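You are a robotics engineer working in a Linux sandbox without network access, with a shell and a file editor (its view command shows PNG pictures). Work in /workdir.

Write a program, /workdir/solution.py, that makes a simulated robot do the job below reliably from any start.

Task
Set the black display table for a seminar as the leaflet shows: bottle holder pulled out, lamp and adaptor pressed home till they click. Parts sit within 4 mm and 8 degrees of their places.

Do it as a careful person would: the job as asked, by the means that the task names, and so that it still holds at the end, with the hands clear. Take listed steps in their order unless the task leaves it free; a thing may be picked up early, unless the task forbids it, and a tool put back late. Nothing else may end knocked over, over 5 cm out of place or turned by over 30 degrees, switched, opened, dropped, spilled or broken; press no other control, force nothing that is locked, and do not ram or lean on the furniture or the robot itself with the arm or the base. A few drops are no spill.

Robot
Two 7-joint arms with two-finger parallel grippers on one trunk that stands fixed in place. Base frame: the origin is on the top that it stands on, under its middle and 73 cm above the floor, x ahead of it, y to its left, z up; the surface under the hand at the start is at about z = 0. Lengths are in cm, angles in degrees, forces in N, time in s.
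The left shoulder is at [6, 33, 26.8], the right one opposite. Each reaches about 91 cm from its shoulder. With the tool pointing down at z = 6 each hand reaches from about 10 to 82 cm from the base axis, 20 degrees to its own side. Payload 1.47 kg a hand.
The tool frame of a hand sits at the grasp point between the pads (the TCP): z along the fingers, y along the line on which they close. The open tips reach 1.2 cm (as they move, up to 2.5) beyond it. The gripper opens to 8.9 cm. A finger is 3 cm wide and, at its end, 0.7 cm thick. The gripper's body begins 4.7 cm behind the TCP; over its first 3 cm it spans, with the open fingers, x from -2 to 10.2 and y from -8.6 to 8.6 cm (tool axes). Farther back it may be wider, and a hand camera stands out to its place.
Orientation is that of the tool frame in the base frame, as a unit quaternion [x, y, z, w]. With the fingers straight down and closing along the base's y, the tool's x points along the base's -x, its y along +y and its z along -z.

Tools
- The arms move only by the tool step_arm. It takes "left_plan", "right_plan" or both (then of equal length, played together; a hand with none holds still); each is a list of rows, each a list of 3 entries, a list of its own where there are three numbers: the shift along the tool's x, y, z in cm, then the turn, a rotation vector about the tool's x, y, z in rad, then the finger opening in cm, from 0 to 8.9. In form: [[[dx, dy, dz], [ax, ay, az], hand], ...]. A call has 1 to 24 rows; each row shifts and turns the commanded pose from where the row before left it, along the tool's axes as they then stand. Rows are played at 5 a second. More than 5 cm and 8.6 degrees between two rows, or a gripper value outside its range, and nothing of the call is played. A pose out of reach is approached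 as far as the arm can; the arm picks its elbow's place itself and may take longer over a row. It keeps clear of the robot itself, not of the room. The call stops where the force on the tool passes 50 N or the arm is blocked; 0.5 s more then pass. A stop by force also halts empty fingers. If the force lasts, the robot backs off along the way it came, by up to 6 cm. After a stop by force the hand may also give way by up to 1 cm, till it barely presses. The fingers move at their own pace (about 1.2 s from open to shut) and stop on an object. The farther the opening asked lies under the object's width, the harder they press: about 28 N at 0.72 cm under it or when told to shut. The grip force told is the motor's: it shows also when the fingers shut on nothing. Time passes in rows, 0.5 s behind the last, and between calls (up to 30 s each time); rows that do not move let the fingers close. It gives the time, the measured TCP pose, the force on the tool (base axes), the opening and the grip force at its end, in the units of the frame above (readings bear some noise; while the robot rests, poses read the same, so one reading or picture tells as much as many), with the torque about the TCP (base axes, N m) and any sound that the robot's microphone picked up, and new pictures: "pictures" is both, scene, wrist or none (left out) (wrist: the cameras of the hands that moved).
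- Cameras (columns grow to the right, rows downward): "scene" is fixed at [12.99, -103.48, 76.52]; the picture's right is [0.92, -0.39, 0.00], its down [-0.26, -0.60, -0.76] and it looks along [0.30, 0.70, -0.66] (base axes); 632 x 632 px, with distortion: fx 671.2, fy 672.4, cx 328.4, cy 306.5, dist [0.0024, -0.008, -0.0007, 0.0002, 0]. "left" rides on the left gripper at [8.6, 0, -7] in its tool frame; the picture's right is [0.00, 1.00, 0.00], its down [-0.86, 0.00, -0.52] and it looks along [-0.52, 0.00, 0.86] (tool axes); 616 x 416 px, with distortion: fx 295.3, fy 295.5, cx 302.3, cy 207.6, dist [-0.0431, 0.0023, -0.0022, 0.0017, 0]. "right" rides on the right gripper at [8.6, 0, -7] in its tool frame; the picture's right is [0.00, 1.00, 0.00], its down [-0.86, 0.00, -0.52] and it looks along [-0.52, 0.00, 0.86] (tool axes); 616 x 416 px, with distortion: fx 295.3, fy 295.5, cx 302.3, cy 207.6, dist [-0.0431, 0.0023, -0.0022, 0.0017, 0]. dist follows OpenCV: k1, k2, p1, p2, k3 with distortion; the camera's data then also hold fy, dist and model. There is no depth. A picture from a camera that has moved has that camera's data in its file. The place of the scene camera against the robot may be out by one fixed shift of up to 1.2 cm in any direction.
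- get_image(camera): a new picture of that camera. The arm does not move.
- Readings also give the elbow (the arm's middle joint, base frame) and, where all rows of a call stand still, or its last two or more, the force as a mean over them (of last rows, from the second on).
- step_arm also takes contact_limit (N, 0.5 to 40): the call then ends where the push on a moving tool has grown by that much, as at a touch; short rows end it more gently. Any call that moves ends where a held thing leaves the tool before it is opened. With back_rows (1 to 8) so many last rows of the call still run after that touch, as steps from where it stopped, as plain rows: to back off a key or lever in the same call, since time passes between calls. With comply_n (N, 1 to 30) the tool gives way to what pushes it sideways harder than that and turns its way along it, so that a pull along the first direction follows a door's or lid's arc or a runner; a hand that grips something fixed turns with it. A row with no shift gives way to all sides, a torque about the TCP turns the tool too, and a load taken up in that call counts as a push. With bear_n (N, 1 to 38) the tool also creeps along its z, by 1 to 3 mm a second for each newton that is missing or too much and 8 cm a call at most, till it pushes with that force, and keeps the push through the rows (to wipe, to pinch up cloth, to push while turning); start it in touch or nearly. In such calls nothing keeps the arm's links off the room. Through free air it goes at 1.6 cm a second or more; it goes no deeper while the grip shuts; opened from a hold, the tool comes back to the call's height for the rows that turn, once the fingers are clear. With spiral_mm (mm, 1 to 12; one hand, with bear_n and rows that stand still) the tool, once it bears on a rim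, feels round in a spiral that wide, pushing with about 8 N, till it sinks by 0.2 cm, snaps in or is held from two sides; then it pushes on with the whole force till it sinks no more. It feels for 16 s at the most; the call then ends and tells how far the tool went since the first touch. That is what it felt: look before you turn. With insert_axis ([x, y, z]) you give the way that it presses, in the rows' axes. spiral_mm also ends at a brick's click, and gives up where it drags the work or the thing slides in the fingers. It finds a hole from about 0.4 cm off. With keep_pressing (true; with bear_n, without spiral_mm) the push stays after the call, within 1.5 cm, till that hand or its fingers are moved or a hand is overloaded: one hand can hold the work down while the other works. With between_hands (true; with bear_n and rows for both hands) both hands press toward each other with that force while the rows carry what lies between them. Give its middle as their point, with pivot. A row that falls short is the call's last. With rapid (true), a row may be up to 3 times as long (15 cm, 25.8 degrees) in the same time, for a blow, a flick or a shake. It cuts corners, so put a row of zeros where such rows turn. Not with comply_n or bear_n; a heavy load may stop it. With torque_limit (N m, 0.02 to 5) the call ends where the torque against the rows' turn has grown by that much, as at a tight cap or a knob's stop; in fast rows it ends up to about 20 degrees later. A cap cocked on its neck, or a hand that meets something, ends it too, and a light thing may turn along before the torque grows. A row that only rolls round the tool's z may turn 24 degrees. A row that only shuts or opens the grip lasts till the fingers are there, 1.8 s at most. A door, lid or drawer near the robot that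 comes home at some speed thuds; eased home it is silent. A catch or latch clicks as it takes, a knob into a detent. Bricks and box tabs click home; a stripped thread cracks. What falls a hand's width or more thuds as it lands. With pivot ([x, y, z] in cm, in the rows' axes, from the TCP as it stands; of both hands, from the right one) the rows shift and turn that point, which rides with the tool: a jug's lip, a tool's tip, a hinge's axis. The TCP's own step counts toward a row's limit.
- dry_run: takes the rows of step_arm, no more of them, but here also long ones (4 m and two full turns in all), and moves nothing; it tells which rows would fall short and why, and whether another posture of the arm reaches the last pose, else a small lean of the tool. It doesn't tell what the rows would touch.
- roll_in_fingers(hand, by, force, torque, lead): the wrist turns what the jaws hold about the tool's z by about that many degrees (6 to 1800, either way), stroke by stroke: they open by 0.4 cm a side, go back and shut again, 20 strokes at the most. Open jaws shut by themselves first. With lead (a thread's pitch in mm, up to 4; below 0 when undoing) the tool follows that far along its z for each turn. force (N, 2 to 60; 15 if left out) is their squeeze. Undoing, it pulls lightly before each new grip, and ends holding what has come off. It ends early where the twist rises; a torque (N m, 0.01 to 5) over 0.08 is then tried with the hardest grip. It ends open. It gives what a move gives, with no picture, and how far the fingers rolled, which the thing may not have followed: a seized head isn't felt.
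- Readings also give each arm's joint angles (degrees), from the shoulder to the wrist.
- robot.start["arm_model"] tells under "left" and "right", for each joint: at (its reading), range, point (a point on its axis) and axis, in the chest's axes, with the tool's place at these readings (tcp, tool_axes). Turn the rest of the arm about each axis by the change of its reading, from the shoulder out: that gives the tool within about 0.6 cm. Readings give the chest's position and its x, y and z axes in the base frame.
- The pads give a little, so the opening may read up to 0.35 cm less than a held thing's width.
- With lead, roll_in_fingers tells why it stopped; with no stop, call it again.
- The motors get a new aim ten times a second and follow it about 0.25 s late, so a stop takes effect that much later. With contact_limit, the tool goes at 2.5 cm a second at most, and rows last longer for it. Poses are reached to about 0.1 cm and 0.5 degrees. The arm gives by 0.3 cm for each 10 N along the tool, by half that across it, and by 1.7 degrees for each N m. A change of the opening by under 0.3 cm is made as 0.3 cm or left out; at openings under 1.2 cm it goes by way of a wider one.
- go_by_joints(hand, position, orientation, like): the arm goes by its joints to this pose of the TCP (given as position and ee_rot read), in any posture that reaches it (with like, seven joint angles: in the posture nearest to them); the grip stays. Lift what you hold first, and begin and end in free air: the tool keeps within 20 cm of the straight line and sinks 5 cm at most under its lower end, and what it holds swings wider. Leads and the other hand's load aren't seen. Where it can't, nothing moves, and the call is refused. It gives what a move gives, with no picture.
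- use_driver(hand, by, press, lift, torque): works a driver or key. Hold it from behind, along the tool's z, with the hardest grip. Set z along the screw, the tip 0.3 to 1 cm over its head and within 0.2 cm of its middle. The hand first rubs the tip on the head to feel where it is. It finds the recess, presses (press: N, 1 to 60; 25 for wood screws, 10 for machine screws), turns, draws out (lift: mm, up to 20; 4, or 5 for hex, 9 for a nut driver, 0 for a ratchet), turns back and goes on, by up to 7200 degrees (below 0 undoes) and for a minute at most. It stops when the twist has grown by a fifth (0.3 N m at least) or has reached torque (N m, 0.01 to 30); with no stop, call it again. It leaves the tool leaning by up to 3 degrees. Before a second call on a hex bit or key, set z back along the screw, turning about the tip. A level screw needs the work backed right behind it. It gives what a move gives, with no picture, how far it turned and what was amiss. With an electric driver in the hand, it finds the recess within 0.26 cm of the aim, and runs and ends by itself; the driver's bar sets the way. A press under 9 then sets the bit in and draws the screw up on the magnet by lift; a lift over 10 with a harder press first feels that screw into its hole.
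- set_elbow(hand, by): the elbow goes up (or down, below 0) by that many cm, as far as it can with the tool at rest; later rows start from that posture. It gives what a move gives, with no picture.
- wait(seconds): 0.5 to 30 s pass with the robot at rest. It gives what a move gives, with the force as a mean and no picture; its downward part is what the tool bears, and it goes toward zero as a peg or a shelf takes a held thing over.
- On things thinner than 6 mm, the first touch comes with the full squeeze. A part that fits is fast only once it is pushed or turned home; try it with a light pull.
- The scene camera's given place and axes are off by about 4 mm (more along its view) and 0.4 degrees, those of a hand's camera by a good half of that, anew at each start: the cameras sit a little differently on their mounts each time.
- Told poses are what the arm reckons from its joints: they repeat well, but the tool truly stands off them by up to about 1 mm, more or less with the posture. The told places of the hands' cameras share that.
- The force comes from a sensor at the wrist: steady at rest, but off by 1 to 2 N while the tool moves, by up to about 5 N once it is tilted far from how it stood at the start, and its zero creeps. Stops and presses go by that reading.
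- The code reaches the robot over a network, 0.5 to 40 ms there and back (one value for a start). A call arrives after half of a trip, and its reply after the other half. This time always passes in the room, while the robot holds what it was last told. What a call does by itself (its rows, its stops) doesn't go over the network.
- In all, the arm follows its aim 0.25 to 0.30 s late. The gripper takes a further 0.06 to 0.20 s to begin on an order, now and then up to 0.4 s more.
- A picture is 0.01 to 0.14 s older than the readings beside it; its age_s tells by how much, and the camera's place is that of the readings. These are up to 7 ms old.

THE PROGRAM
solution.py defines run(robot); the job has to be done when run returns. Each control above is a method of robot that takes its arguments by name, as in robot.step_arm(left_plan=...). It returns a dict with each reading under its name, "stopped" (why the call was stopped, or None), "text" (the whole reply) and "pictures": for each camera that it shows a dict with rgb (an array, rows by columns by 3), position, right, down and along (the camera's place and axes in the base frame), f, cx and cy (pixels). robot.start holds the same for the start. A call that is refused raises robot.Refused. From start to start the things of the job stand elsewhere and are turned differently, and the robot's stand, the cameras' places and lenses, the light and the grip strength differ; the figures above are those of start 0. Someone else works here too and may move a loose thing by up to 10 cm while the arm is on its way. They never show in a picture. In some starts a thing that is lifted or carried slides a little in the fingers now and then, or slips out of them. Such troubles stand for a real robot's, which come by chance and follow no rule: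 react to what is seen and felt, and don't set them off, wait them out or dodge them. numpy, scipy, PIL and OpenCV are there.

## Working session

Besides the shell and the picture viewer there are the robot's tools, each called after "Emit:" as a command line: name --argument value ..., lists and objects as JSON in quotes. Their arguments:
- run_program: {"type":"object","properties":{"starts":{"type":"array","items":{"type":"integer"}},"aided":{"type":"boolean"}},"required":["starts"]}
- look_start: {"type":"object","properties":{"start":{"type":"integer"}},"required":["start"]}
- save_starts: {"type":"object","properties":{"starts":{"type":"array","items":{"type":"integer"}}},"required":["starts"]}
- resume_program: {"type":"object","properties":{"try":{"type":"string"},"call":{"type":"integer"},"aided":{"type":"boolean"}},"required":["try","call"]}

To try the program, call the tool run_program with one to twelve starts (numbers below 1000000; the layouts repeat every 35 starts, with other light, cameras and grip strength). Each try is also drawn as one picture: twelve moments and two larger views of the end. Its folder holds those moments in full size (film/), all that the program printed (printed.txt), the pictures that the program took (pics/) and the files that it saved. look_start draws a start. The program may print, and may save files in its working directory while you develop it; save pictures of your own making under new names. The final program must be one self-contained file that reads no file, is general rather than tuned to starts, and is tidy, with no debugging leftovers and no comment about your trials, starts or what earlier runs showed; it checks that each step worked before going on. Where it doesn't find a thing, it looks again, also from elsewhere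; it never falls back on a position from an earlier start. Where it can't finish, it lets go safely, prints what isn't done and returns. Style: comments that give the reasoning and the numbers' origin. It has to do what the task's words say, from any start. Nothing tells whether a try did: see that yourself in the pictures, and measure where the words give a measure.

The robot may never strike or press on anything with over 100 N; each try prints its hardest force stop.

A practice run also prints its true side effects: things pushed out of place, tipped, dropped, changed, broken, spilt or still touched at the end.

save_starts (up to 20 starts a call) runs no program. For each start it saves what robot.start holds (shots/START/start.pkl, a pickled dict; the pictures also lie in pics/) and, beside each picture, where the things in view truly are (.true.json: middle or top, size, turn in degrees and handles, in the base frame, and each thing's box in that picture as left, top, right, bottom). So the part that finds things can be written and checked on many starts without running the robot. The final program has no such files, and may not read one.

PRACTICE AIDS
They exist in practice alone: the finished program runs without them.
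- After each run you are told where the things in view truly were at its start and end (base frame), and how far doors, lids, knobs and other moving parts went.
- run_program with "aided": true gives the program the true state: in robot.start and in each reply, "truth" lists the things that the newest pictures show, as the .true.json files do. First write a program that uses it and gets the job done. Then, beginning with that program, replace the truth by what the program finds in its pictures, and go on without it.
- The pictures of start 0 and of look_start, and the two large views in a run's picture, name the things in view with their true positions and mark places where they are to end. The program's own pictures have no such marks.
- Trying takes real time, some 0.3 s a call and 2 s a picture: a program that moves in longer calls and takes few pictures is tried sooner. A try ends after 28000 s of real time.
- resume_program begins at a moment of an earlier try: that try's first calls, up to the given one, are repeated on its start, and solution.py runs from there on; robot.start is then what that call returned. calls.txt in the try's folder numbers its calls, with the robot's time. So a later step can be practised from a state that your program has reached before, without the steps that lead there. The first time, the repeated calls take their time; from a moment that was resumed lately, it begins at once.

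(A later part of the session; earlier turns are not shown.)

```bash
cd /workdir; cat src/60_planning*
```

```text
# ---------------------------------------------------------------------------
# Choosing a hand, a grip and a way
# ---------------------------------------------------------------------------

Way = collections.namedtuple("Way", "cost joints")
Plan = collections.namedtuple("Plan", "cost arm grip joints")
TIGHT = 4.0    # a Plan that costs more than this is worth a look for a better one


class Scene:
    """What stands where, and what the arms can do about it."""

    def __init__(self, rig):
        self.arms = list(rig.arms.values())
        self.parts = make_parts()
        self.seats = make_seats(self.parts)
        self.table = self.parts["table"]
        self.loose = [seat.part for seat in self.seats.values()]
        self.body = np.vstack([MAST] + [arm.spheres()[COLUMN] for arm in self.arms])
        self.blocked = []   # pairs of an arm and a tool pose that it did not get to

    def obstacles(self, *without):
        """The first two boxes are the surfaces that the fingers work close to."""
        if self.table.pose is None:
            # Before the table is found: anything low, and a leaflet and walls as near as they can stand.
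            return Obstacles([Box((-60, -200, -20), (200, 200, SKY - 2)), Box((40, -200, 0), (200, 200, 34)),
                              Box((-200, 80, 0), (200, 200, 200)), Box((-200, -200, 0), (200, -90, 200))])
        return Obstacles([WORKTOP] + [box for part in self.parts.values() if part not in without
                                      for box in part.placed()]
                         + [box.placed(self.table.pose) for box in SURROUNDINGS])

    def go(self, arm, joints, opening):
        """Bring the arm to a posture. Its fingers open only there, where there is room."""
        obstacles = self.obstacles()
        arm.other.park(obstacles)
        arm.grip(min(arm.asked, opening))
        arm.travel(joints, obstacles)
        arm.grip(opening)

    def beside(self, seat, *without):
        """What the hand has to keep off at the seat. A loose base lies under the part."""
        return self.obstacles(seat.part, *without, *[seat.base] * (seat.base.name in self.seats))

    def way_out(self, part):
        """The level shift that takes the part out from under the table's edge."""
        if place_of(part.pose)[2] < TOP - 2:
            slab = Obstacles(self.table.placed())
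            spheres = moved_spheres(part.pose, part.spheres)
            spheres[:, 2] = TOP - 0.9
            for distance, way in itertools.product(range(12), ((-1, 0, 0), (0, 1, 0), (0, -1, 0))):
                shift = self.table.pose[:3, :3] @ way * distance
                if slab.clearances(spheres + [*shift, 0]).min() > 0.7:
                    return shift
        return np.zeros(3)

    def approach(self, arm, moves, obstacles, rises, up=UP, load=np.zeros((0, 4))):
        """The Way to slide the hand through moves, which are (tool pose, opening),
        coming from one of the rises above the first; None if there is none."""
        poses, openings = zip(*moves)
        outlines = [hand_spheres(round(min(opening, WIDE), 1)) for opening in openings]
        spheres = np.array([moved_spheres(*pair) for pair in
                            [(raised(poses[0], rises[0], up), outlines[0]), *zip(poses, outlines)]])
        for swept in (spheres[1], np.linspace(spheres[:-1], spheres[1:], 7)):
            clear = obstacles.clearances(swept).min(axis=0)
            # The surfaces' heights are sure; a thing's place only to a few millimetres.
            if clear[:2].min() < 0.15 or clear[2:].min() < 0.35:
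                return None
        if sphere_gaps(spheres[1], self.body) < 2.3:
            return None
        crowding = (step_up(clear[1], 0.8, 0.15) ** 2 + (step_up(clear[2:], 2.0, 0.35) ** 2).sum()) * 2
        gaps = [gap(pose, poses[0]) for other, pose in self.blocked if other is arm]
        doubt = sum(4 * step_up(angle, 45, 0) for distance, angle in gaps if distance < 3)
        for rise in rises:
            found = arm.posture([raised(poses[0], rise, up), *poses], obstacles, outlines[0], load)
            if found:
                return Way(crowding + doubt + found[1] + (rise - rises[0]) / 5, found[0])
        return None

    def way_to_take(self, arm, part, grip, shift, obstacles):
        grasp, up = part.pose @ grip.tool, part.up
        out = at(*shift) @ raised(grasp, 0.3, up)
        moves = [(grasp, grip.width + SPARE), (out, grip.width), (raised(out, VIEW_RISE, up), grip.width)]
        way = self.approach(arm, moves, obstacles, VIEW_RISE + np.array([0, 5, 10]), up)
        # An arm that is too stretched to lift the part over everything may find no way on.
        stretched = way and arm.chain.follow(raised(out, SKY), way.joints) is None
        return way._replace(cost=way.cost + 2) if stretched else way

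    def way_to_leave(self, arm, seat, hold, width, obstacles, known=None):
        """The cheapest Way to seat a part that sits in the hand as hold, and which of
        its like turns it then takes; None if there is none."""
        known, ways = {} if known is None else known, []
        for alike in seat.part.alike:
            tool = seat.pose @ alike @ inverse(hold)
            key = (arm.hand, width, (np.round(tool, 2) + 0).tobytes())
            if key not in known:
                known[key] = self.approach(arm, [(tool, width), *seat.parting(tool, width)], obstacles,
                                           seat.depth + SLIDE + ROOM + np.array([0, 3, 6]),
                                           load=moved_spheres(hold, seat.part.spheres))
            if known[key]:
                ways.append((known[key], alike))
        return min(ways, key=lambda way: way[0].cost, default=None)

    def plan(self, seat, rough=False, ignoring=(), takes=None):
        """The cheapest Plan that brings a part from where it is to the seat, or None.
        takes keeps the ways to take it, for further calls with the part unmoved."""
        part, takes, known, best = seat.part, {} if takes is None else takes, {}, None
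        obstacles, beside = self.obstacles(part, *ignoring), self.beside(seat, *ignoring)
        ends, shift = [seat.pose @ alike for alike in part.alike], self.way_out(part)
        for (number, grip), arm in itertools.product(enumerate(part.stance.grips), self.arms):
            if best and grip.cost >= best.cost - 0.2:
                break
            # A hand cannot come to a seat from below.
            if (grip.rough and not rough) or all((end @ grip.tool)[2, 2] > 0.1 for end in ends):
                continue
            if (number, arm) not in takes:
                takes[number, arm] = self.way_to_take(arm, part, grip, shift, obstacles)
            take = takes[number, arm]
            if not take or (best and grip.cost + take.cost >= best.cost):
                continue
            leave = self.way_to_leave(arm, seat, inverse(grip.tool), grip.width, beside, known)
            if leave and (not best or grip.cost + take.cost + leave[0].cost < best.cost):
                best = Plan(grip.cost + take.cost + leave[0].cost, arm, grip, take.joints)
        return best

    def plan_pull(self, ignoring=()):
        """The cheapest Plan that draws the bottle holder out by its knob, or None."""
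        holder, plans = self.parts["bottle holder"], []
        out = self.table.pose @ at(-HOLDER_TRAVEL, HOLDER_Y)
        loose = [box for part in self.loose if part not in ignoring for box in part.placed()]
        if Obstacles(loose).clearances(moved_spheres(out, holder.spheres)).min() < 1:
            return None
        obstacles = self.obstacles(holder, *ignoring)
        for grip, arm in itertools.product(holder.stance.grips, self.arms):
            poses = holder.pose @ grip.tool, out @ grip.tool, raised(out @ grip.tool, VIEW_RISE)
            way = self.approach(arm, [(pose, grip.width + SPARE) for pose in poses], obstacles, [VIEW_RISE])
            if way:
                plans.append(Plan(grip.cost + way.cost, arm, grip, way.joints))
        return min(plans, key=cost_of, default=None)

    def shifts_to_open(self, part, obstacles):
        """Level shifts that give a hand more room at the part without drawing it
        into anything or off its surface, the best first."""
        spheres = moved_spheres(part.pose, part.spheres)
        foot = np.array([[*place_of(part.pose)[:2], (spheres[:, 2] - spheres[:, 3]).min(), 0]])

        def room(shift):
            # 5 cm over the part the hand is at its widest, and so far it stands out beside it.
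            return min(obstacles.clearances(spheres + shift + [0, 0, 5, 0]).min(), sphere_gaps(spheres + shift, self.body) - 4)

        shifts = [turn("z", yaw)[:, 0] * distance for distance in (4, 8, 12) for yaw in range(0, 360, 10)]
        shifts = [shift for shift in shifts if room(shift) > room(0) + 1 and obstacles.clearances(foot + shift).min() < 1
                  and obstacles.clearances(np.linspace(spheres, spheres + shift, 9)[1:] + [0, 0, 0.5, 0]).min() > 0]
        return [shift[:3] for shift in sorted(shifts, key=lambda shift: length(shift) / 8 - room(shift))]

    def plan_drag(self, part):
        """How the shut fingertips can draw a low, hemmed-in part into the open: the arm,
        its joints, and the tool's poses on the part before and after. Else None."""
        obstacles, corners = self.obstacles(part), part.boxes[0].placed(part.pose).corners
        middle = np.r_[corners[:, :2].mean(axis=0), corners[:, 2].max()]
        spots = np.unique((middle + (corners - middle) * [0.6, 0.6, 0]).round(1), axis=0)
        shifts = self.shifts_to_open(part, obstacles)[:24:3] if np.ptp(corners[:, 2]) < TOP else []
        for pitch, shift, spot, yaw in itertools.product((0, 30, 45, 60), shifts, [middle, *spots], ALL_ROUND):
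            # A pitched hand reaches under the table's edge, and bears with its tips' lower corners.
            tool = at(*spot) @ turn("z", yaw) @ DOWN @ turn("y", pitch) @ at(1.2 * bool(pitch), 0, -tip_reach(0))
            for arm in self.arms:
                way = self.approach(arm, [(tool, 0), (at(*shift) @ tool, 0)], obstacles, [VIEW_RISE], -tool[:3, 2])
                if way and way.cost < 2 * TIGHT:
                    return arm, way.joints, tool, at(*shift) @ tool
        return None

    def free_spots(self, part):
        """Places where the part can wait, those farthest from all other work first."""
        spots = [carry(self.table.pose, (x, y, TOP)) for x in (5, 8) for y in (15, 18.5, 22)]
        spots += [np.array([x, y, 0.0]) for x in (9, 14, 19) for y in range(-21, 22, 6)]
        busy = [other.pose for other in self.loose if other is not part]
        busy += [self.table.pose @ at(x, y) for x, y in (POCKET, SOCKET, LAMP_FOOT, (-3, -8), (-3, 5),
                                                         (-4, HOLDER_Y), (-10, HOLDER_Y))]
        busy = np.array([place_of(pose)[:2] for pose in busy if pose is not None])
        return sorted(spots, key=lambda spot: -length(busy - spot[:2]).min())

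    def stops(self, part, stance):
        """Seats at which the part could wait in this stance, spot by spot."""
        upright = stance is part.stances[0]
        if upright and part.is_thin:
            # Thin parts do not stand by themselves.
            if part.stand is not None and not part.stands_at(STAND):
                stop = Seat.stop(part, self.table, part.stand)
                yield [stop, Seat(part, self.table, stop.home @ ABOUT_FACE, stop.depth)]
            return
        obstacles = self.obstacles(part)
        for x, y, z in self.free_spots(part):
            poses = [flat(x, y, yaw, z + stance.level) @ stance.turned
                     for yaw in range(0, 360 // len(part.alike) if upright else 360, 45)]
            yield [Seat.stop(part, self.table, pose) for pose in poses
                   if obstacles.clearances(moved_spheres(raised(pose, 1.5), part.spheres)).min() > 1.4]

    def best_stop(self, part, stance, onward):
        """The cheapest of the first few stops that the part can be brought to, and for which
        onward() then gives a Plan. Gives the cost of both moves and the stop, or None."""
        here, takes, best, tried = part.pose, {}, None, 0
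        for stops in self.stops(part, stance):
            for stop in stops:
                first = self.plan(stop, rough=True, takes=takes)
                if not first or (best and first.cost >= best[0]):
                    continue
                part.pose = stop.pose
                second = onward()
                part.pose, tried = here, tried + 1
                if second and (not best or first.cost + second.cost < best[0]):
                    best = first.cost + second.cost, stop
            # The worse the best is so far, the longer it pays to look on.
            if tried >= np.clip(best[0] if best else np.inf, 3, 16) or (takes and not any(takes.values())):
                break
        return best

    def detour(self, seat):
        """The best_stop that brings the seat's part nearer to being fitted. It is stood up
        if that can be done. Else it is laid on its side, where there is room to do so."""
        part = seat.part

        def plan_to_stand():
            takes = {}
            stops = itertools.islice(itertools.chain(*self.stops(part, part.stances[0])), 12)
            return next(filter(None, (self.plan(stop, True, takes=takes) for stop in stops)), None) or self.plan(seat)

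        best = self.best_stop(part, part.stances[0], lambda: self.plan(seat))
        if part.stance is not part.stances[0]:
            for stance in part.stances[1:]:
                if not best and abs(stance.turned[2, 2]) < 0.5:
                    best = self.best_stop(part, stance, plan_to_stand)
        return best
```

```bash
cd /workdir; ls runs | tail -8; ls runs/032_*; cat dev/tr.py; cat dev/sum.sh; cat dev/mkres.py; cat dev/spy.py
```

```text
032_start361
032_start362
032_start364
032_start369
032_start371
032_start374
032_start377
032_start382
runs/032_start351:
calls.pkl
calls.txt
film
film.png
log.txt
notes.pkl
pics
printed.txt
solution.py

runs/032_start353:
calls.pkl
calls.txt
film
film.png
log.txt
notes.pkl
pics
printed.txt
solution.py

runs/032_start358:
calls.pkl
calls.txt
film
film.png
log.txt
notes.pkl
pics
printed.txt
solution.py

runs/032_start359:
calls.pkl
calls.txt
film
film.png
log.txt
notes.pkl
pics
printed.txt
solution.py

runs/032_start361:
calls.pkl
calls.txt
film
film.png
log.txt
notes.pkl
pics
printed.txt
solution.py

runs/032_start362:
calls.pkl
calls.txt
film
film.png
log.txt
notes.pkl
pics
printed.txt
solution.py

runs/032_start364:
calls.pkl
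calls.txt
film
film.png
log.txt
notes.pkl
pics
printed.txt
solution.py

runs/032_start369:
calls.pkl
calls.txt
film
film.png
log.txt
notes.pkl
pics
printed.txt
solution.py

runs/032_start371:
calls.pkl
calls.txt
film
film.png
log.txt
notes.pkl
pics
printed.txt
solution.py

runs/032_start374:
calls.pkl
calls.txt
film
film.png
log.txt
notes.pkl
pics
printed.txt
solution.py

runs/032_start377:
calls.pkl
calls.txt
film
film.png
log.txt
notes.pkl
pics
printed.txt
solution.py

runs/032_start382:
calls.pkl
calls.txt
film
film.png
log.txt
notes.pkl
pics
printed.txt
solution.py
"""tr.py run hand a b name: readings"""
from nd import *
R=Run(sys.argv[1]); h=sys.argv[2]; name=sys.argv[5]
for n in range(int(sys.argv[3]),int(sys.argv[4])):
    c=R.C[n]; r=c[2]
    if 'clock' not in r: continue
    rv=np.degrees(S.Rotation.from_quat(r[h+'_ee_rot']).as_matrix()[:2,2]).round(1).tolist()
    t=[(t['centre'],t['yaw'],t['tilt']) for t in r.get('truth') or [] if t['name']==name]
    print(n,c[0][:4],r[h+'_position'],rv,r[h+'_opening'],r[h+'_wrist_force'],r[h+'_wrist_torque'],t,r.get('heard') or '',sep=' ')
#!/bin/bash
# short digest of runs
for d in "$@"; do echo "## $(basename $d) $(grep END $d/log.txt)"
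grep -E "^!!|DROPPED|dragplan|GAVEUP|LETGO|LENGTH|MISSING|detour|REFUSED|Error|SPIRAL|insert False|confirm.*False|check.*False|heard: .*thud|force stop|locate.*tilt [1-9]|^== " $d/log.txt | sed -E 's/^== ([a-z ]+) [0-9]+ .*/=\1/; s/ +SPIRAL.*/sp/; s/; the commanded pose.*//; s/ +REFUSED.*/REF/; s/the (left|right) arm did not arrive: stopped \((left|right) hand\): //; s/, /,/g' | cut -c1-150 | awk '/^=|^sp|^REF/{printf "%s ",$0; next}{printf "\n   %s\n",$0}' | grep -v "^$"; echo
grep -E "^ +[0-9]+ hand" $d/log.txt | sed -E 's/^ +([0-9]+) .*moved \[([^]]*)\] ang ([0-9.]+) err \[([^]]*)\].*/\1,\2,\3,\4/' | awk -F, '{if ($4*$4>0.05||$6*$6+$7*$7+$8*$8>0.07) printf "(#%s dz%s a%s e%s%s%s) ", $1,$4,$5,$6,$7,$8}'
grep JUDGE $d/log.txt | sed -E 's/ y-?[0-9]+ t[0-3];/;/g' | cut -c1-260; done | grep -v "^$"
"""mkres.py run:call ... : dev/res.py restores the scene of that moment and installs the fallen part"""
from nd import *
import base64,zlib
cases={}
for a in sys.argv[1:]:
    run,n=a.split(':'); n=int(n); R=Run(run); note=[x for x in R.notes if x['n']<n][-1]; R.at(n)
    st={k:v for k,v in R.C[0][2].items() if k in('arm_model','chest position','chest axes')}
    stand=next((x['poses'][note['part']] for x in R.notes if x['part']==note['part']),None)
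    cases[round(R.rig.reading['clock'])]=dict(start=st,poses=note['poses'],cams=note['cams'],part=note['part'],stand=stand)
open('/workdir/dev/res.py','w').write('''import base64,zlib
_CASES=_pickle.loads(zlib.decompress(base64.b64decode(%r)))
def run(robot):
    global _R,_job
    c=_CASES[min(_CASES,key=lambda t:abs(t-robot.start['clock']))]
    _R=Recorder(robot); _R.start={**c['start'],**robot.start}; _job=Job(_R); sc=_job.scene
    for n,p in c['poses'].items(): sc.parts[n].pose=p
    for a in sc.arms: a.camera.error,a.camera.gain=c['cams'][a.hand]
    for s in sc.seats.values(): s.clicked=s.part.name!=c['part']
    part=_job.busy=sc.parts[c['part']]
    if part.is_thin: part.stand=c['stand']
    try: say('RESULT',_job.attempt(functools.partial(_job.install,sc.seats[part.name])),sc.seats[part.name].filled)
    except Exception: say(_tb.format_exc()); raise
    finally: _pickle.dump(_notes, open('notes.pkl', 'wb')); say('END', _job.rig.reading.get('clock'), 'cpu', _time.process_time())
_wrap(Job,'drag',lambda r,s,part: say('  DRAG',part.name,r))
'''%base64.b64encode(zlib.compress(pickle.dumps(cases))))
print(list(cases))
# ---- development only: logging against the truth (never fed back into the program)
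import traceback as _tb
NAMES = {'pen block':'pen block','adaptor':'mains adaptor','lamp post':'lamp post','lamp head':'lamp head','bottle':'small bottle','tablet':'display tablet','phone':'phone',
  'first marker':'board marker','second marker':'board marker','adaptor rest':'adaptor rest'}
_R = None; _fits = []
def _err(name, pose, frame=None):
    ts = [t for t in _R.last if t['name'] == NAMES.get(name)] or [t for t in _R.all[::-1] if t['name'] == NAMES.get(name)][:2 if 'marker' in name else 1]
    if not ts or pose is None: return ''
    t = min(ts, key=lambda t: length(np.array(t['centre']) - place_of(pose)))
    d = place_of(pose) - t['centre']
    if frame is not None: d = d @ frame[:3, :3]
    dy = (yaw_of(pose) - t['yaw'] + 45) % 90 - 45 if name not in ('bottle', 'first marker', 'second marker') else 0
    return 'err %s yaw %.1f tilt %s' % (np.round(d, 2).tolist(), dy, t['tilt'])
def _wrap(cls, name, after=None, before=None):
    f = getattr(cls, name) if cls else globals()[name]
    def g(*a, **k):
        if before: before(*a, **k)
        r = f(*a, **k)
        if after: after(r, *a, **k)
        return r
    setattr(cls, name, g) if cls else globals().__setitem__(name, g)
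_notes = []
def _note(kind, part, arm, **k):
    _notes.append(dict(kind=kind, part=part.name, n=_R.n, hand=arm.hand, held=arm.held and arm.held.name, hold=None if arm.hold is None else arm.hold.copy(),
        poses={n: None if p.pose is None else p.pose.copy() for n, p in _job.scene.parts.items()}, cams={a.hand: (a.camera.error, a.camera.gain) for a in _job.scene.arms}, **k))
_wrap(None, 'fit', lambda r, *a, **k: _fits.append(r))
_sup = lambda i=-1: '%.2f/%d' % _fits[i][1:]
_wrap(Sight, 'check', lambda r, s, part, arm: say(' ', _R.n, 'check', part.name, r, _sup(), _err(part.name, part.pose) or place_of(inverse(s.table.pose) @ part.pose)), lambda s, part, arm: _note('check', part, arm))
_held = lambda arm: ('moved', place_of(arm.hold) - place_of(_notes[-1]['hold']), 'ang', gap(arm.hold, _notes[-1]['hold'])[1], _err(arm.held.name, arm.pose @ arm.hold, arm.pose))
_wrap(Sight, 'in_hand', lambda r, s, arm, shot: say(' ', _R.n, 'hand', _sup(-5), '%.2f' % max(f.support for f in _fits[-4:]), *_held(arm)), lambda s, arm, shot: _note('hand', arm.held, arm))
_wrap(Sight, 'settle_hold', lambda r, s, arm: say(' ', _R.n, 'rest', _sup(), *_held(arm)), lambda s, arm: _note('check', arm.held, arm))
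_wrap(Sight, 'confirm', lambda r, s, seat, arm: (say(' ', _R.n, 'confirm', seat.part.name, r, _sup(), 'off %.2f %.1f' % seat.part.offset(seat.rest), _err(seat.part.name, seat.part.pose)), _note('confirm', seat.part, arm)))
_wrap(Sight, 'aim', lambda r, s, arm, seat: say('      shift', r, _sup(), *([_err(arm.held.name, arm.pose @ arm.hold, arm.pose)] if seat.leans else [])), lambda s, arm, seat: seat.leans and _note('hand', arm.held, arm))
_wrap(Sight, 'locate', lambda r, s, part, shots, fallen=False: say(' ', _R.n, 'locate', part.name, len(shots), r and (np.round(place_of(inverse(s.table.pose) @ part.pose), 1).tolist(), 'up', np.round(part.pose[2, :3], 2).tolist()), _err(part.name, part.pose)))
_wrap(Sight, 'tell_ends', lambda r, s, part: say(' ', _R.n, 'ends', part.name, yaw_of(part.pose), _R.truth.get(NAMES[part.name], {}).get('yaw')))
_wrap(Job, 'install', None, lambda s, seat: say('==', seat.part.name, _R.n, s.rig.reading.get('clock'), 'cpu', _time.process_time()))
_wrap(Job, 'pull_holder', None, lambda s: say('== pull', _R.n))
_wrap(Job, 'close_in', None, lambda s, plan, part: say('  plan', part.name, plan.arm.hand, plan.cost, 'width', plan.grip.width, 'tilt', np.degrees(np.arccos(-(part.pose @ plan.grip.tool)[2, 2]))))
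_wrap(Job, 'insert', lambda r, s, arm, seat, alike, grope: say(' ', _R.n, 'insert', r, 'off', place_of(arm.pose @ arm.hold) - place_of(seat.pose)))
_wrap(Arm, 'play', lambda r, arm, rows, **o: 'spiral_mm' in o and say('      SPIRAL', place_of(arm.pose)))
_wrap(Job, 'try_length', lambda r, s, arm, *a: say(' ', _R.n, 'LENGTH', place_of(arm.hold) - place_of(_notes[-1]['hold'])))
_wrap(Sight, 'missing', lambda r, s, shots, parts: r and say('  MISSING', [p.name for p in r]))
_wrap(Job, 'let_go', None, lambda s, arm: say('  LETGO', arm.held.name, arm.is_empty, place_of(arm.pose)))
_wrap(Scene, 'detour', lambda r, s, seat: say('  detour', seat.part.name, r and (round(r[0], 1), np.round(place_of(r[1].pose), 1).tolist())))
_wrap(Job, 'drag', lambda r, s, part: say('  DRAG', part.name, r))
_wrap(Scene, 'plan_drag', lambda r, s, part: r and say('  dragplan', r[0].hand, carry(inverse(s.table.pose), place_of(r[2])), r[2][:3, 2], place_of(r[3]) - place_of(r[2])))
def print(*a): say('!!', _R.n, *a); _b.print(*a)
def _judge():
    h = [t for t in _R.all if t['name'] == 'display table bottle holder']
    if not h: return
    _R.get_image(camera='scene'); tb = flat(h[0]['centre'][0] - 5.8, h[0]['centre'][1] - HOLDER_Y, 0); out = []
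    for name, seat in _job.scene.seats.items():
        if 'second' in name: continue
        for t in [t for t in _R.last if t['name'] == NAMES[name]] or [t for t in _R.all if t['name'] == NAMES[name]][-1:]:
            out.append('%s %s y%d t%d' % (name.split()[-1][:4], np.round(carry(inverse(tb), t['centre']), 1).tolist(), t['yaw'], t['tilt']))
    say('JUDGE', '; '.join(out).replace(', ', ','))
def run(robot):
    global _R, _job
    _R = Recorder(robot); _job = Job(_R)
    try: _job.run(); _judge()
    except Exception: say(_tb.format_exc()); raise
    finally: _pickle.dump(_notes, open('notes.pkl', 'wb')); say('END', _job.rig.reading.get('clock'), 'cpu', _time.process_time())
```

```bash
cd /workdir; for s in 358 359 351 353 374; do echo "## $s"; awk '/^== lamp head/{f=1} /^== pull/{f=0} f' runs/032_start$s/log.txt | cut -c1-170 | head -30; done
```

```text
## 358
== lamp head 332 521.0 cpu 39.96
  plan lamp head left 0.0 width 2.6 tilt 0.0
  337 check lamp head True 0.99/107 err [-0.04, 0.08, -0.0] yaw -0.1 tilt 0
  340 check lamp head True 0.77/99 err [-0.05, 0.07, -0.0] yaw -0.1 tilt 0
  345 rest 0.72/79 moved [0.0, 0.02, -0.0] ang 0.0 err [0.06, 0.01, 0.0] yaw -0.0 tilt 0
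  350 hand 0.69/79 0.69 moved [0.0, 0.0, 0.0] ang 0.0 err [0.08, 0.06, -0.02] yaw -0.4 tilt 1
      shift [0.02, -0.07, -0.0] 1.00/62
  353 hand 0.85/59 0.84 moved [0.0, 0.0, 0.0] ang 0.0 err [0.05, 0.03, -0.0] yaw 0.1 tilt 1
      shift [0.02, -0.05, -0.0] 1.00/69
   # 355 step_arm 551.5 stopped in row 5 (left hand): TOUCH
  357 hand 0.67/79 0.73 moved [0.0, 0.0, 0.0] ang 0.0 err [0.09, 0.01, 0.04] yaw -0.4 tilt 0
   # 358 step_arm 554.3 stopped in row 6 (left hand): TOUCH
   # 359 step_arm 571.5 the left tool went since the first touch: [0.2, -0.01, -0.19]
      SPIRAL [34.78, -18.91, 23.32]
   # 363 step_arm 574.6 heard: snap
  370 insert True off [0.31, -0.03, 0.01]
!! 372 Trouble: the left hand fell short of its aim
  385 locate lamp head 4 ([10.0, -16.7, 20.7], 'up', [0.06, -0.04, 1.0]) err [0.05, 0.03, 0.02] yaw -0.1 tilt 6
  385 ends lamp head -90.05 -90.0
== lamp head 385 602.8 cpu 55.41
## 359
== lamp head 242 363.8 cpu 33.31
  plan lamp head right 5.96 width 2.6 tilt 30.0
  247 check lamp head True 0.86/126 err [-0.18, 0.06, -0.0] yaw -0.2 tilt 0
  250 check lamp head True 0.82/96 err [-0.18, 0.05, -0.0] yaw -0.1 tilt 0
  255 rest 0.60/48 moved [-0.0, 0.01, -0.0] ang 0.0 err [0.15, 0.02, 0.09] yaw -0.3 tilt 0
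  260 hand 0.51/64 0.82 moved [-0.27, -0.01, 0.22] ang 1.93 err [-0.26, 0.02, 0.28] yaw -0.4 tilt 0
      shift [0.02, 0.04, 0.0] 1.00/21
  263 hand 0.80/60 0.77 moved [0.0, 0.0, 0.0] ang 0.0 err [-0.23, 0.01, 0.28] yaw -0.7 tilt 2
      shift [0.01, 0.04, -0.0] 1.00/17
   # 265 step_arm 392.0 stopped in row 7 (right hand): TOUCH
  267 hand 0.76/59 0.93 moved [0.47, -0.0, -0.73] ang 0.72 err [0.25, -0.02, -0.44] yaw -0.2 tilt 3
   # 268 step_arm 394.6 stopped in row 5 (right hand): TOUCH
   # 269 step_arm 411.8 the right tool went since the first touch: [-0.26, 0.12, -0.28]
      SPIRAL [39.4, -47.52, 23.53]
   # 280 step_arm 420.2 heard: snap
  283 insert False off [-0.28, 0.13, 0.02]
   # 284 step_arm 425.2 heard: pop
  286 hand 0.62/60 0.70 moved [-0.33, -0.03, 0.49] ang 0.63 err [-0.03, 0.08, 0.04] yaw 0.1 tilt 5
      shift [0.0, 0.0, 0.0] 1.00/5
  289 hand 0.65/67 0.72 moved [0.0, 0.0, 0.0] ang 0.0 err [-0.04, -0.02, 0.08] yaw 0.0 tilt 5
      shift [0.0, 0.0, 0.0] 1.00/9
   # 291 step_arm 432.1 stopped in row 6 (right hand): TOUCH
  293 hand 0.61/67 0.73 moved [0.24, 0.0, -0.32] ang 0.41 err [0.13, 0.06, -0.27] yaw -0.1 tilt 4
   # 294 step_arm 434.6 stopped in row 4 (right hand): TOUCH
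   # 295 step_arm 443.0 the right tool went since the first touch: [-0.16, 0.07, -0.43] | stopped in row 2 (right hand): it sank and bears again, or is held from two side
      SPIRAL [39.49, -47.55, 23.64]
  310 insert False off [-0.01, 0.13, 0.1]
  313 hand 0.72/63 0.70 moved [0.0, 0.0, 0.0] ang 0.0 err [0.17, -0.04, -0.23] yaw 0.8 tilt 5
      shift [0.0, 0.0, 0.0] 1.00/8
  316 hand 0.72/61 0.72 moved [0.0, 0.0, 0.0] ang 0.0 err [0.14, -0.01, -0.23] yaw -0.2 tilt 5
## 351
== lamp head 254 363.2 cpu 34.48
  plan lamp head right 4.96 width 2.6 tilt 30.0
  259 check lamp head True 1.00/128 err [-0.05, -0.15, 0.0] yaw -0.0 tilt 0
  262 check lamp head True 1.00/97 err [-0.06, -0.15, 0.0] yaw 0.0 tilt 0
  267 rest 0.79/58 moved [-0.0, -0.06, -0.0] ang 0.0 err [0.09, -0.01, 0.05] yaw 0.2 tilt 1
  272 hand 0.64/60 0.71 moved [0.0, 0.0, 0.0] ang 0.0 err [0.05, -0.01, 0.04] yaw 0.2 tilt 0
      shift [0.04, 0.02, 0.0] 1.00/28
  275 hand 0.55/60 0.59 moved [0.0, 0.0, 0.0] ang 0.0 err [-0.0, -0.07, 0.03] yaw 0.2 tilt 0
      shift [0.04, 0.03, -0.0] 1.00/33
   # 277 step_arm 390.5 stopped in row 5 (right hand): TOUCH
  279 hand 0.51/60 0.60 moved [-0.16, 0.03, 0.29] ang 0.69 err [-0.12, -0.04, 0.37] yaw 0.2 tilt 0
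   # 280 step_arm 393.2 stopped in row 5 (right hand): TOUCH
   # 287 step_arm 398.3 heard: snap
  294 insert True off [0.02, 0.05, -0.36]
  298 confirm lamp head True 0.99/89 off 0.05 0.3 err [-0.01, -0.11, 0.09] yaw 0.0 tilt 1
## 353
== lamp head 253 377.1 cpu 34.51
  plan lamp head right 7.45 width 2.6 tilt 45.0
  260 check lamp head True 1.00/135 err [-0.06, -0.04, 0.0] yaw -0.4 tilt 0
  263 check lamp head True 1.00/135 err [-0.06, -0.05, 0.0] yaw -0.4 tilt 0
  268 rest 0.81/108 moved [-0.0, -0.01, 0.0] ang 0.0 err [-0.05, 0.06, -0.05] yaw -0.4 tilt 0
  274 hand 0.79/108 0.80 moved [0.0, 0.0, 0.0] ang 0.0 err [-0.03, 0.07, -0.06] yaw -0.4 tilt 1
      shift [0.05, -0.04, -0.0] 1.00/175
  277 hand 0.67/121 0.67 moved [0.0, 0.0, 0.0] ang 0.0 err [-0.08, 0.06, -0.02] yaw 0.1 tilt 1
      shift [0.06, -0.03, -0.0] 1.00/213
   # 279 step_arm 414.1 stopped in row 4 (right hand): TOUCH
  281 hand 0.64/121 0.71 moved [0.0, 0.0, 0.0] ang 0.0 err [0.03, 0.02, -0.02] yaw -0.2 tilt 0
   # 282 step_arm 417.0 stopped in row 6 (right hand): TOUCH
   # 287 step_arm 420.7 heard: snap
  294 insert True off [0.16, -0.16, -0.03]
  298 confirm lamp head True 1.00/243 off 0.16 0.8 err [-0.06, 0.11, 0.04] yaw -0.3 tilt 0
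## 374
== lamp head 555 969.0 cpu 163.97
  plan lamp head left 1.5 width 2.6 tilt 15.0
  562 check lamp head True 0.97/90 err [0.05, -0.02, -0.0] yaw 0.4 tilt 0
  565 check lamp head True 0.77/87 err [0.05, -0.03, -0.0] yaw 0.6 tilt 0
  570 rest 0.69/68 moved [0.0, 0.06, -0.0] ang 0.0 err [0.04, 0.11, -0.01] yaw -0.4 tilt 0
  576 hand 0.68/69 0.69 moved [0.0, 0.0, 0.0] ang 0.0 err [0.09, 0.06, -0.05] yaw -0.1 tilt 3
      shift [-0.16, -0.0, 0.0] 1.00/17
  579 hand 0.78/69 0.79 moved [0.0, 0.0, 0.0] ang 0.0 err [0.06, -0.0, -0.06] yaw -0.1 tilt 3
      shift [-0.15, -0.01, 0.0] 1.00/19
   # 581 step_arm 1000.3 stopped in row 4 (left hand): TOUCH
  583 hand 0.82/69 0.82 moved [0.0, 0.0, 0.0] ang 0.0 err [0.05, -0.05, -0.01] yaw -0.1 tilt 3
   # 584 step_arm 1002.9 stopped in row 4 (left hand): TOUCH
   # 585 step_arm 1020.0 the left tool went since the first touch: [-0.66, 0.07, 0.0]
      SPIRAL [38.73, -24.52, 24.39]
  589 insert False off [-0.74, 0.31, 1.23]
  592 hand 0.73/69 0.72 moved [0.0, 0.0, 0.0] ang 0.0 err [0.11, 0.02, -0.04] yaw -0.3 tilt 3
      shift [0.0, 0.0, 0.0] 0.00/0
  595 hand 0.76/69 0.76 moved [0.0, 0.0, 0.0] ang 0.0 err [0.08, 0.02, -0.05] yaw 0.2 tilt 3
      shift [-0.15, -0.01, 0.0] 1.00/20
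   # 597 step_arm 1032.2 stopped in row 5 (left hand): TOUCH
  599 hand 0.82/69 0.80 moved [0.0, 0.0, 0.0] ang 0.0 err [0.05, -0.04, -0.01] yaw -0.3 tilt 3
   # 600 step_arm 1034.8 stopped in row 4 (left hand): TOUCH
   # 601 step_arm 1050.2 the left tool went since the first touch: [-0.11, -0.65, -1.23] | stopped in row 2 (left hand): it sank and bears again, or is held from two side
      SPIRAL [39.35, -25.36, 23.18]
  625 insert False off [-0.01, -1.05, -1.59]
  628 hand 0.06/69 0.07 moved [0.0, 0.0, 0.0] ang 0.0 err [1.54, -0.08, 2.89] yaw 0.2 tilt 32
      shift [0.0, 0.0, 0.0] 1.00/13
  631 hand 0.05/69 0.06 moved [0.0, 0.0, 0.0] ang 0.0 err [1.53, -0.09, 2.83] yaw 0.2 tilt 32
      shift [-0.16, 0.01, 0.0] 1.00/18
   # 633 step_arm 1079.8 stopped in row 9 (left hand): TOUCH
```

```bash
cd /workdir/dev; export OMP_NUM_THREADS=1 OPENBLAS_NUM_THREADS=1; python3 tr.py 032_start358 left 353 374 'lamp head'; echo; python3 tr.py 032_start359 right 263 312 'lamp head'; echo;  python3 tr.py 032_start351 right 275 299 'lamp head'
```

```text
354 step [34.45, -18.85, 24.56] [-0.6, -0.1] 2.6 [-0.4, 0.0, 0.4] [-0.01, -0.05, 0.0] [([34.4, -13.6, 22.6], -90.0, 1)] 
355 step [34.59, -18.89, 23.99] [-0.6, -0.1] 2.6 [0.3, -0.6, 0.7] [0.0, -0.14, 0.01] [([34.5, -13.7, 22.0], -89.0, 0)] 
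356 wait [34.57, -18.89, 24.0] [-0.5, -0.2] 2.6 [1.6, -1.0, 0.8] [-0.01, -0.2, 0.01] [([34.5, -13.7, 22.1], -89.0, 0)] 
358 step [34.58, -18.9, 23.57] [-0.5, -0.2] 2.6 [3.2, -3.0, -1.9] [0.05, -0.17, 0.01] [([34.5, -13.7, 21.6], -89.0, 0)] 
359 step [34.78, -18.91, 23.32] [-2.8, 0.0] 2.6 [-10.9, -4.1, 9.3] [-0.13, 0.28, -0.01] [([34.8, -13.7, 21.4], -91.0, 3)] 
360 step [34.78, -18.92, 23.32] [-2.8, 0.0] 2.6 [-11.5, -2.4, 12.2] [-0.07, 0.33, -0.01] [([34.8, -13.7, 21.4], -91.0, 3)] 
361 step [34.78, -18.92, 23.32] [-2.8, 0.0] 2.6 [-12.3, -1.2, 15.3] [-0.01, 0.34, -0.02] [([34.8, -13.7, 21.4], -91.0, 3)] 
362 step [34.78, -18.91, 23.31] [-2.8, -0.1] 2.6 [-12.5, -2.0, 16.9] [-0.04, 0.34, -0.01] [([34.8, -13.7, 21.4], -91.0, 3)] 
363 step [34.76, -18.91, 22.92] [-2.6, 0.0] 2.6 [-13.2, -0.9, 15.6] [-0.02, 0.19, -0.02] [([34.8, -13.7, 21.0], -91.0, 2)] snap
364 step [34.75, -18.89, 22.92] [-2.5, -0.1] 2.6 [-13.1, -1.9, 17.6] [-0.04, 0.19, -0.02] [([34.8, -13.7, 21.0], -91.0, 2)] 
365 step [34.75, -18.9, 22.91] [-2.5, -0.2] 2.6 [-13.7, -0.9, 20.4] [0.01, 0.2, -0.04] [([34.8, -13.7, 21.0], -91.0, 2)] 
366 step [34.76, -18.9, 22.91] [-2.5, -0.2] 2.6 [-14.3, 0.5, 23.2] [0.02, 0.23, -0.05] [([34.8, -13.7, 21.0], -91.0, 2)] 
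367 step [34.75, -18.89, 22.91] [-2.5, -0.2] 2.6 [-12.8, -2.5, 16.1] [-0.09, 0.15, -0.03] [([34.8, -13.7, 21.0], -91.0, 2)] 
368 step [34.75, -18.9, 22.92] [-2.6, 0.2] 2.6 [-11.8, -4.0, 9.8] [-0.06, 0.08, -0.02] [([34.8, -13.7, 21.0], -91.0, 2)] 
369 step [34.74, -18.9, 22.92] [-2.6, 0.2] 2.6 [-10.8, -5.9, 5.6] [-0.07, 0.07, -0.01] [([34.8, -13.7, 21.0], -91.0, 2)] 
370 step [34.74, -18.89, 22.92] [-2.6, 0.3] 2.6 [-10.4, -6.4, 4.2] [-0.1, 0.06, -0.01] [([34.8, -13.7, 21.0], -91.0, 3)] 
371 step [34.73, -18.91, 22.9] [-2.6, 0.2] 3.84 [-0.1, -0.2, 0.7] [0.05, -0.01, 0.0] [([34.7, -13.7, 21.0], -91.0, 2)] 
372 step [35.71, -18.3, 31.76] [-2.0, 0.9] 3.84 [0.2, -0.8, 0.6] [0.13, 0.02, 0.0] [([34.6, -13.7, 20.7], -90.0, 6)] 
373 go_b [26.83, -13.56, 28.65] [-4.8, 0.2] 3.84 [-0.2, -0.6, 0.6] [0.1, -0.04, 0.0] [([34.6, -13.7, 20.7], -90.0, 6)] 

264 step [39.65, -47.73, 25.34] [-0.5, -30.6] 2.59 [1.3, 0.1, 1.1] [0.09, 0.12, -0.1] [([39.7, -43.7, 22.9], -90.0, 2)] 
265 step [39.61, -47.69, 24.23] [-0.6, -31.0] 2.59 [0.3, 2.9, 1.7] [0.11, 0.19, -0.14] [([39.6, -43.7, 21.8], -90.0, 3)] 
266 wait [39.61, -47.69, 24.23] [-0.6, -31.0] 2.59 [0.2, 2.7, 1.9] [0.14, 0.17, -0.13] [([39.6, -43.7, 21.8], -90.0, 3)] 
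268 step [39.59, -47.66, 23.86] [-0.6, -31.0] 2.59 [1.6, 0.8, -1.5] [0.13, 0.16, -0.12] [([39.6, -43.7, 21.4], -90.0, 3)] 
269 step [39.4, -47.52, 23.53] [2.5, -32.8] 2.59 [11.3, -0.1, 6.7] [0.13, -0.06, -0.09] [([39.4, -43.6, 20.9], -89.0, 5)] 
270 step [39.39, -47.53, 23.53] [2.6, -32.9] 2.59 [9.1, 1.8, 10.4] [0.12, -0.06, -0.1] [([39.4, -43.7, 20.9], -88.0, 6)] 
271 step [39.39, -47.51, 23.52] [2.5, -33.0] 2.59 [8.1, -0.2, 14.2] [0.01, 0.03, -0.12] [([39.4, -43.6, 20.9], -89.0, 6)] 
272 step [39.4, -47.51, 23.52] [2.5, -33.2] 2.59 [5.4, 1.6, 18.2] [0.0, 0.05, -0.14] [([39.4, -43.7, 20.9], -89.0, 6)] 
273 step [39.4, -47.49, 23.51] [2.5, -33.4] 2.59 [4.1, -0.3, 21.7] [-0.12, 0.05, -0.16] [([39.4, -43.6, 20.9], -89.0, 6)] 
274 step [39.42, -47.47, 23.49] [2.5, -33.5] 2.59 [2.1, -0.2, 25.4] [-0.21, 0.11, -0.2] [([39.5, -43.6, 20.8], -89.0, 6)] 
275 step [39.44, -47.49, 23.48] [2.6, -33.6] 2.59 [1.2, 1.1, 27.5] [-0.21, 0.15, -0.24] [([39.5, -43.6, 20.8], -89.0, 6)] 
276 step [39.41, -47.47, 23.43] [2.6, -33.7] 2.59 [1.4, -0.4, 30.1] [-0.32, 0.14, -0.25] [([39.5, -43.6, 20.8], -89.0, 7)] 
277 step [39.42, -47.5, 23.23] [2.7, -33.6] 2.59 [1.0, 0.8, 30.6] [-0.22, 0.09, -0.34] [([39.5, -43.7, 20.6], -89.0, 7)] 
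278 step [39.43, -47.48, 23.2] [2.6, -33.7] 2.59 [0.2, -0.7, 34.1] [-0.24, 0.17, -0.38] [([39.5, -43.6, 20.6], -89.0, 7)] 
279 step [39.44, -47.49, 23.16] [2.6, -33.7] 2.59 [-1.6, -1.0, 37.6] [-0.3, 0.21, -0.37] [([39.6, -43.6, 20.5], -90.0, 7)] 
280 step [39.42, -47.5, 23.03] [2.6, -33.5] 2.59 [4.0, -1.6, 25.0] [-0.19, 0.14, -0.13] [([39.5, -43.6, 20.4], -89.0, 7)] snap
281 step [39.4, -47.52, 23.04] [2.6, -33.2] 2.59 [9.2, -1.7, 15.0] [-0.06, 0.02, -0.05] [([39.5, -43.7, 20.4], -89.0, 6)] 
282 step [39.4, -47.53, 23.05] [2.5, -33.0] 2.59 [11.1, -1.3, 8.1] [0.06, 0.0, -0.03] [([39.5, -43.7, 20.5], -89.0, 6)] 
283 step [39.39, -47.54, 23.06] [2.5, -32.8] 2.59 [13.0, -1.0, 4.1] [0.11, -0.05, 0.01] [([39.4, -43.7, 20.5], -89.0, 6)] 
284 step [38.93, -47.63, 27.94] [1.2, -32.8] 2.59 [1.5, 0.1, 1.1] [0.12, 0.14, -0.13] [([39.0, -43.7, 25.3], -89.0, 5)] pop
285 wait [38.93, -47.64, 27.92] [1.2, -32.8] 2.59 [1.9, 0.2, 1.1] [0.1, 0.19, -0.17] [([39.0, -43.7, 25.3], -89.0, 5)] 
287 step [39.61, -47.7, 25.71] [-0.4, -32.1] 2.59 [1.7, 0.1, 1.4] [0.13, 0.16, -0.14] [([39.7, -43.7, 23.2], -90.0, 5)] 
288 wait [39.6, -47.69, 25.72] [-0.4, -32.1] 2.59 [1.7, 0.2, 1.2] [0.1, 0.16, -0.14] [([39.6, -43.7, 23.2], -90.0, 5)] 
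290 step [39.66, -47.79, 25.16] [-0.7, -31.7] 2.59 [1.7, 0.2, 1.0] [0.08, 0.16, -0.14] [([39.7, -43.8, 22.7], -91.0, 4)] 
291 step [39.62, -47.62, 24.14] [-0.4, -31.6] 2.59 [1.4, 2.2, 1.5] [0.13, 0.2, -0.16] [([39.7, -43.7, 21.7], -90.0, 4)] 
292 wait [39.62, -47.63, 24.17] [-0.4, -31.6] 2.59 [1.1, 2.5, 1.4] [0.11, 0.18, -0.15] [([39.7, -43.7, 21.7], -90.0, 4)] 
294 step [39.63, -47.61, 24.13] [-0.5, -31.8] 2.59 [0.5, 1.9, 1.9] [0.07, 0.18, -0.15] [([39.7, -43.6, 21.6], -90.0, 4)] 
295 step [39.49, -47.55, 23.64] [0.9, -32.4] 2.59 [3.3, 0.4, 1.4] [0.07, 0.12, -0.12] [([39.6, -43.6, 21.1], -90.0, 5)] 
296 step [39.53, -47.54, 23.63] [0.8, -32.6] 2.59 [1.6, 0.4, 5.4] [0.04, 0.21, -0.16] [([39.7, -43.6, 21.1], -90.0, 5)] 
297 step [39.56, -47.53, 23.61] [0.8, -32.6] 2.59 [-0.5, 0.5, 9.5] [0.0, 0.28, -0.18] [([39.7, -43.6, 21.1], -91.0, 5)] 
298 step [39.55, -47.53, 23.6] [0.9, -32.9] 2.59 [-0.5, 0.4, 12.7] [-0.06, 0.28, -0.19] [([39.7, -43.6, 21.0], -91.0, 6)] 
299 step [39.55, -47.52, 23.59] [0.9, -32.9] 2.59 [-0.9, 0.3, 14.3] [-0.09, 0.33, -0.21] [([39.7, -43.6, 21.0], -91.0, 6)] 
300 step [39.58, -47.53, 23.57] [0.9, -33.1] 2.59 [-2.7, 0.6, 17.5] [-0.18, 0.35, -0.21] [([39.7, -43.6, 21.0], -91.0, 6)] 
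301 step [39.58, -47.53, 23.53] [0.8, -33.1] 2.59 [-4.3, 0.7, 21.4] [-0.21, 0.45, -0.25] [([39.7, -43.6, 20.9], -91.0, 6)] 
302 step [39.56, -47.52, 23.5] [0.9, -33.2] 2.59 [-5.7, 0.7, 23.7] [-0.22, 0.46, -0.24] [([39.7, -43.6, 20.9], -91.0, 6)] 
303 step [39.56, -47.52, 23.46] [0.8, -33.3] 2.59 [-7.3, 0.9, 27.2] [-0.28, 0.54, -0.28] [([39.7, -43.6, 20.8], -91.0, 6)] 
304 step [39.58, -47.52, 23.43] [0.8, -33.4] 2.59 [-9.2, 0.7, 31.1] [-0.31, 0.6, -0.29] [([39.7, -43.6, 20.8], -91.0, 6)] 
305 step [39.6, -47.52, 23.39] [0.9, -33.5] 2.59 [-10.9, 0.8, 34.7] [-0.37, 0.66, -0.32] [([39.7, -43.6, 20.8], -91.0, 6)] 
306 step [39.6, -47.5, 23.33] [0.8, -33.5] 2.59 [-12.2, 1.0, 36.3] [-0.38, 0.68, -0.21] [([39.7, -43.7, 20.7], -91.0, 7)] 
307 step [39.59, -47.51, 23.31] [0.8, -33.3] 2.59 [-8.4, 0.6, 27.9] [-0.25, 0.54, -0.17] [([39.7, -43.7, 20.7], -91.0, 6)] 
308 step [39.58, -47.53, 23.31] [0.9, -33.0] 2.59 [-3.5, 0.5, 18.3] [-0.12, 0.39, -0.15] [([39.7, -43.7, 20.7], -91.0, 6)] 
309 step [39.57, -47.54, 23.31] [0.7, -32.7] 2.59 [-1.1, 0.3, 9.5] [0.01, 0.28, -0.12] [([39.7, -43.6, 20.7], -90.0, 6)] 
310 step [39.55, -47.54, 23.31] [0.8, -32.6] 2.59 [1.3, 0.2, 3.8] [0.05, 0.15, -0.09] [([39.7, -43.6, 20.8], -90.0, 5)] 
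311 step [39.56, -47.52, 28.46] [0.6, -32.5] 2.59 [1.6, 0.1, 0.9] [0.09, 0.15, -0.14] [([39.7, -43.6, 25.9], -91.0, 5)] 

276 step [39.59, -42.91, 24.99] [-0.0, -28.6] 2.6 [-0.4, -0.6, -0.5] [0.04, -0.06, 0.03] [([39.6, -38.8, 22.7], -90.0, 0)] 
277 step [39.62, -42.85, 24.39] [-0.0, -28.6] 2.6 [-0.5, -0.1, 0.1] [-0.01, -0.04, 0.02] [([39.6, -38.7, 22.1], -90.0, 0)] 
278 wait [39.63, -42.85, 24.39] [-0.0, -28.6] 2.6 [-0.7, -0.2, 0.0] [0.01, -0.05, 0.02] [([39.6, -38.7, 22.1], -90.0, 0)] 
280 step [39.62, -42.83, 24.01] [-0.3, -28.9] 2.6 [-0.1, -0.1, -3.3] [0.06, -0.06, 0.03] [([39.6, -38.7, 21.7], -90.0, 0)] 
281 step [39.64, -42.83, 24.03] [-0.5, -29.2] 2.6 [-0.8, 2.1, 0.7] [0.06, -0.01, 0.01] [([39.6, -38.7, 21.7], -90.0, 0)] 
282 step [39.65, -42.82, 24.0] [-0.4, -29.2] 2.6 [-2.0, 2.1, 4.1] [0.03, 0.02, 0.0] [([39.6, -38.7, 21.6], -90.0, 0)] 
283 step [39.65, -42.81, 23.91] [-0.3, -29.3] 2.6 [-1.2, 1.0, 5.5] [-0.04, -0.04, 0.01] [([39.6, -38.7, 21.5], -90.0, 1)] 
284 step [39.67, -42.81, 23.86] [-0.4, -29.4] 2.6 [-2.2, 1.0, 7.7] [-0.06, 0.02, -0.01] [([39.6, -38.7, 21.5], -90.0, 1)] 
285 step [39.67, -42.79, 23.75] [-0.4, -29.5] 2.6 [-5.5, 1.9, 11.3] [-0.08, 0.13, -0.05] [([39.6, -38.7, 21.4], -90.0, 1)] 
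286 step [39.65, -42.77, 23.71] [-0.3, -29.6] 2.6 [-4.6, 1.0, 13.0] [-0.17, 0.1, -0.03] [([39.6, -38.7, 21.3], -90.0, 1)] 
287 step [39.67, -42.79, 23.33] [-0.4, -29.5] 2.6 [-3.8, 0.7, 10.6] [-0.08, 0.05, -0.03] [([39.6, -38.7, 20.9], -90.0, 1)] snap
288 step [39.67, -42.79, 23.32] [-0.3, -29.6] 2.6 [-5.3, 0.6, 14.5] [-0.16, 0.1, -0.04] [([39.6, -38.7, 20.9], -90.0, 1)] 
289 step [39.67, -42.78, 23.31] [-0.3, -29.7] 2.6 [-6.2, 0.5, 16.4] [-0.2, 0.12, -0.05] [([39.6, -38.7, 20.9], -90.0, 1)] 
290 step [39.68, -42.77, 23.31] [-0.3, -29.8] 2.6 [-7.9, 0.4, 20.6] [-0.26, 0.17, -0.08] [([39.7, -38.7, 20.9], -90.0, 1)] 
291 step [39.67, -42.78, 23.31] [-0.3, -29.7] 2.6 [-4.4, 0.2, 12.7] [-0.15, 0.07, -0.04] [([39.6, -38.7, 20.9], -90.0, 1)] 
292 step [39.67, -42.81, 23.32] [-0.5, -29.3] 2.6 [-3.2, 1.7, 5.5] [-0.02, 0.01, 0.0] [([39.6, -38.7, 20.9], -90.0, 1)] 
293 step [39.66, -42.83, 23.33] [-0.4, -29.2] 2.6 [-1.4, 2.0, 1.8] [0.04, -0.06, 0.05] [([39.6, -38.7, 21.0], -90.0, 1)] 
294 step [39.65, -42.83, 23.33] [-0.5, -29.2] 2.6 [-0.8, 2.0, 2.2] [0.05, -0.07, 0.05] [([39.6, -38.7, 21.0], -90.0, 0)] 
295 step [39.61, -42.87, 23.27] [-0.4, -29.2] 3.84 [-0.4, -0.4, -0.4] [0.02, -0.06, 0.03] [([39.6, -38.7, 20.9], -90.0, 1)] 
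296 step [39.59, -42.79, 32.36] [-0.5, -29.2] 3.84 [-0.3, -0.3, -0.3] [0.01, -0.05, 0.02] [([39.6, -38.7, 20.9], -90.0, 1)] 
297 wait [39.6, -42.8, 32.31] [-0.4, -29.2] 3.84 [-0.3, -0.5, -0.2] [0.03, -0.04, 0.02] [([39.6, -38.7, 20.9], -90.0, 1)] 
```

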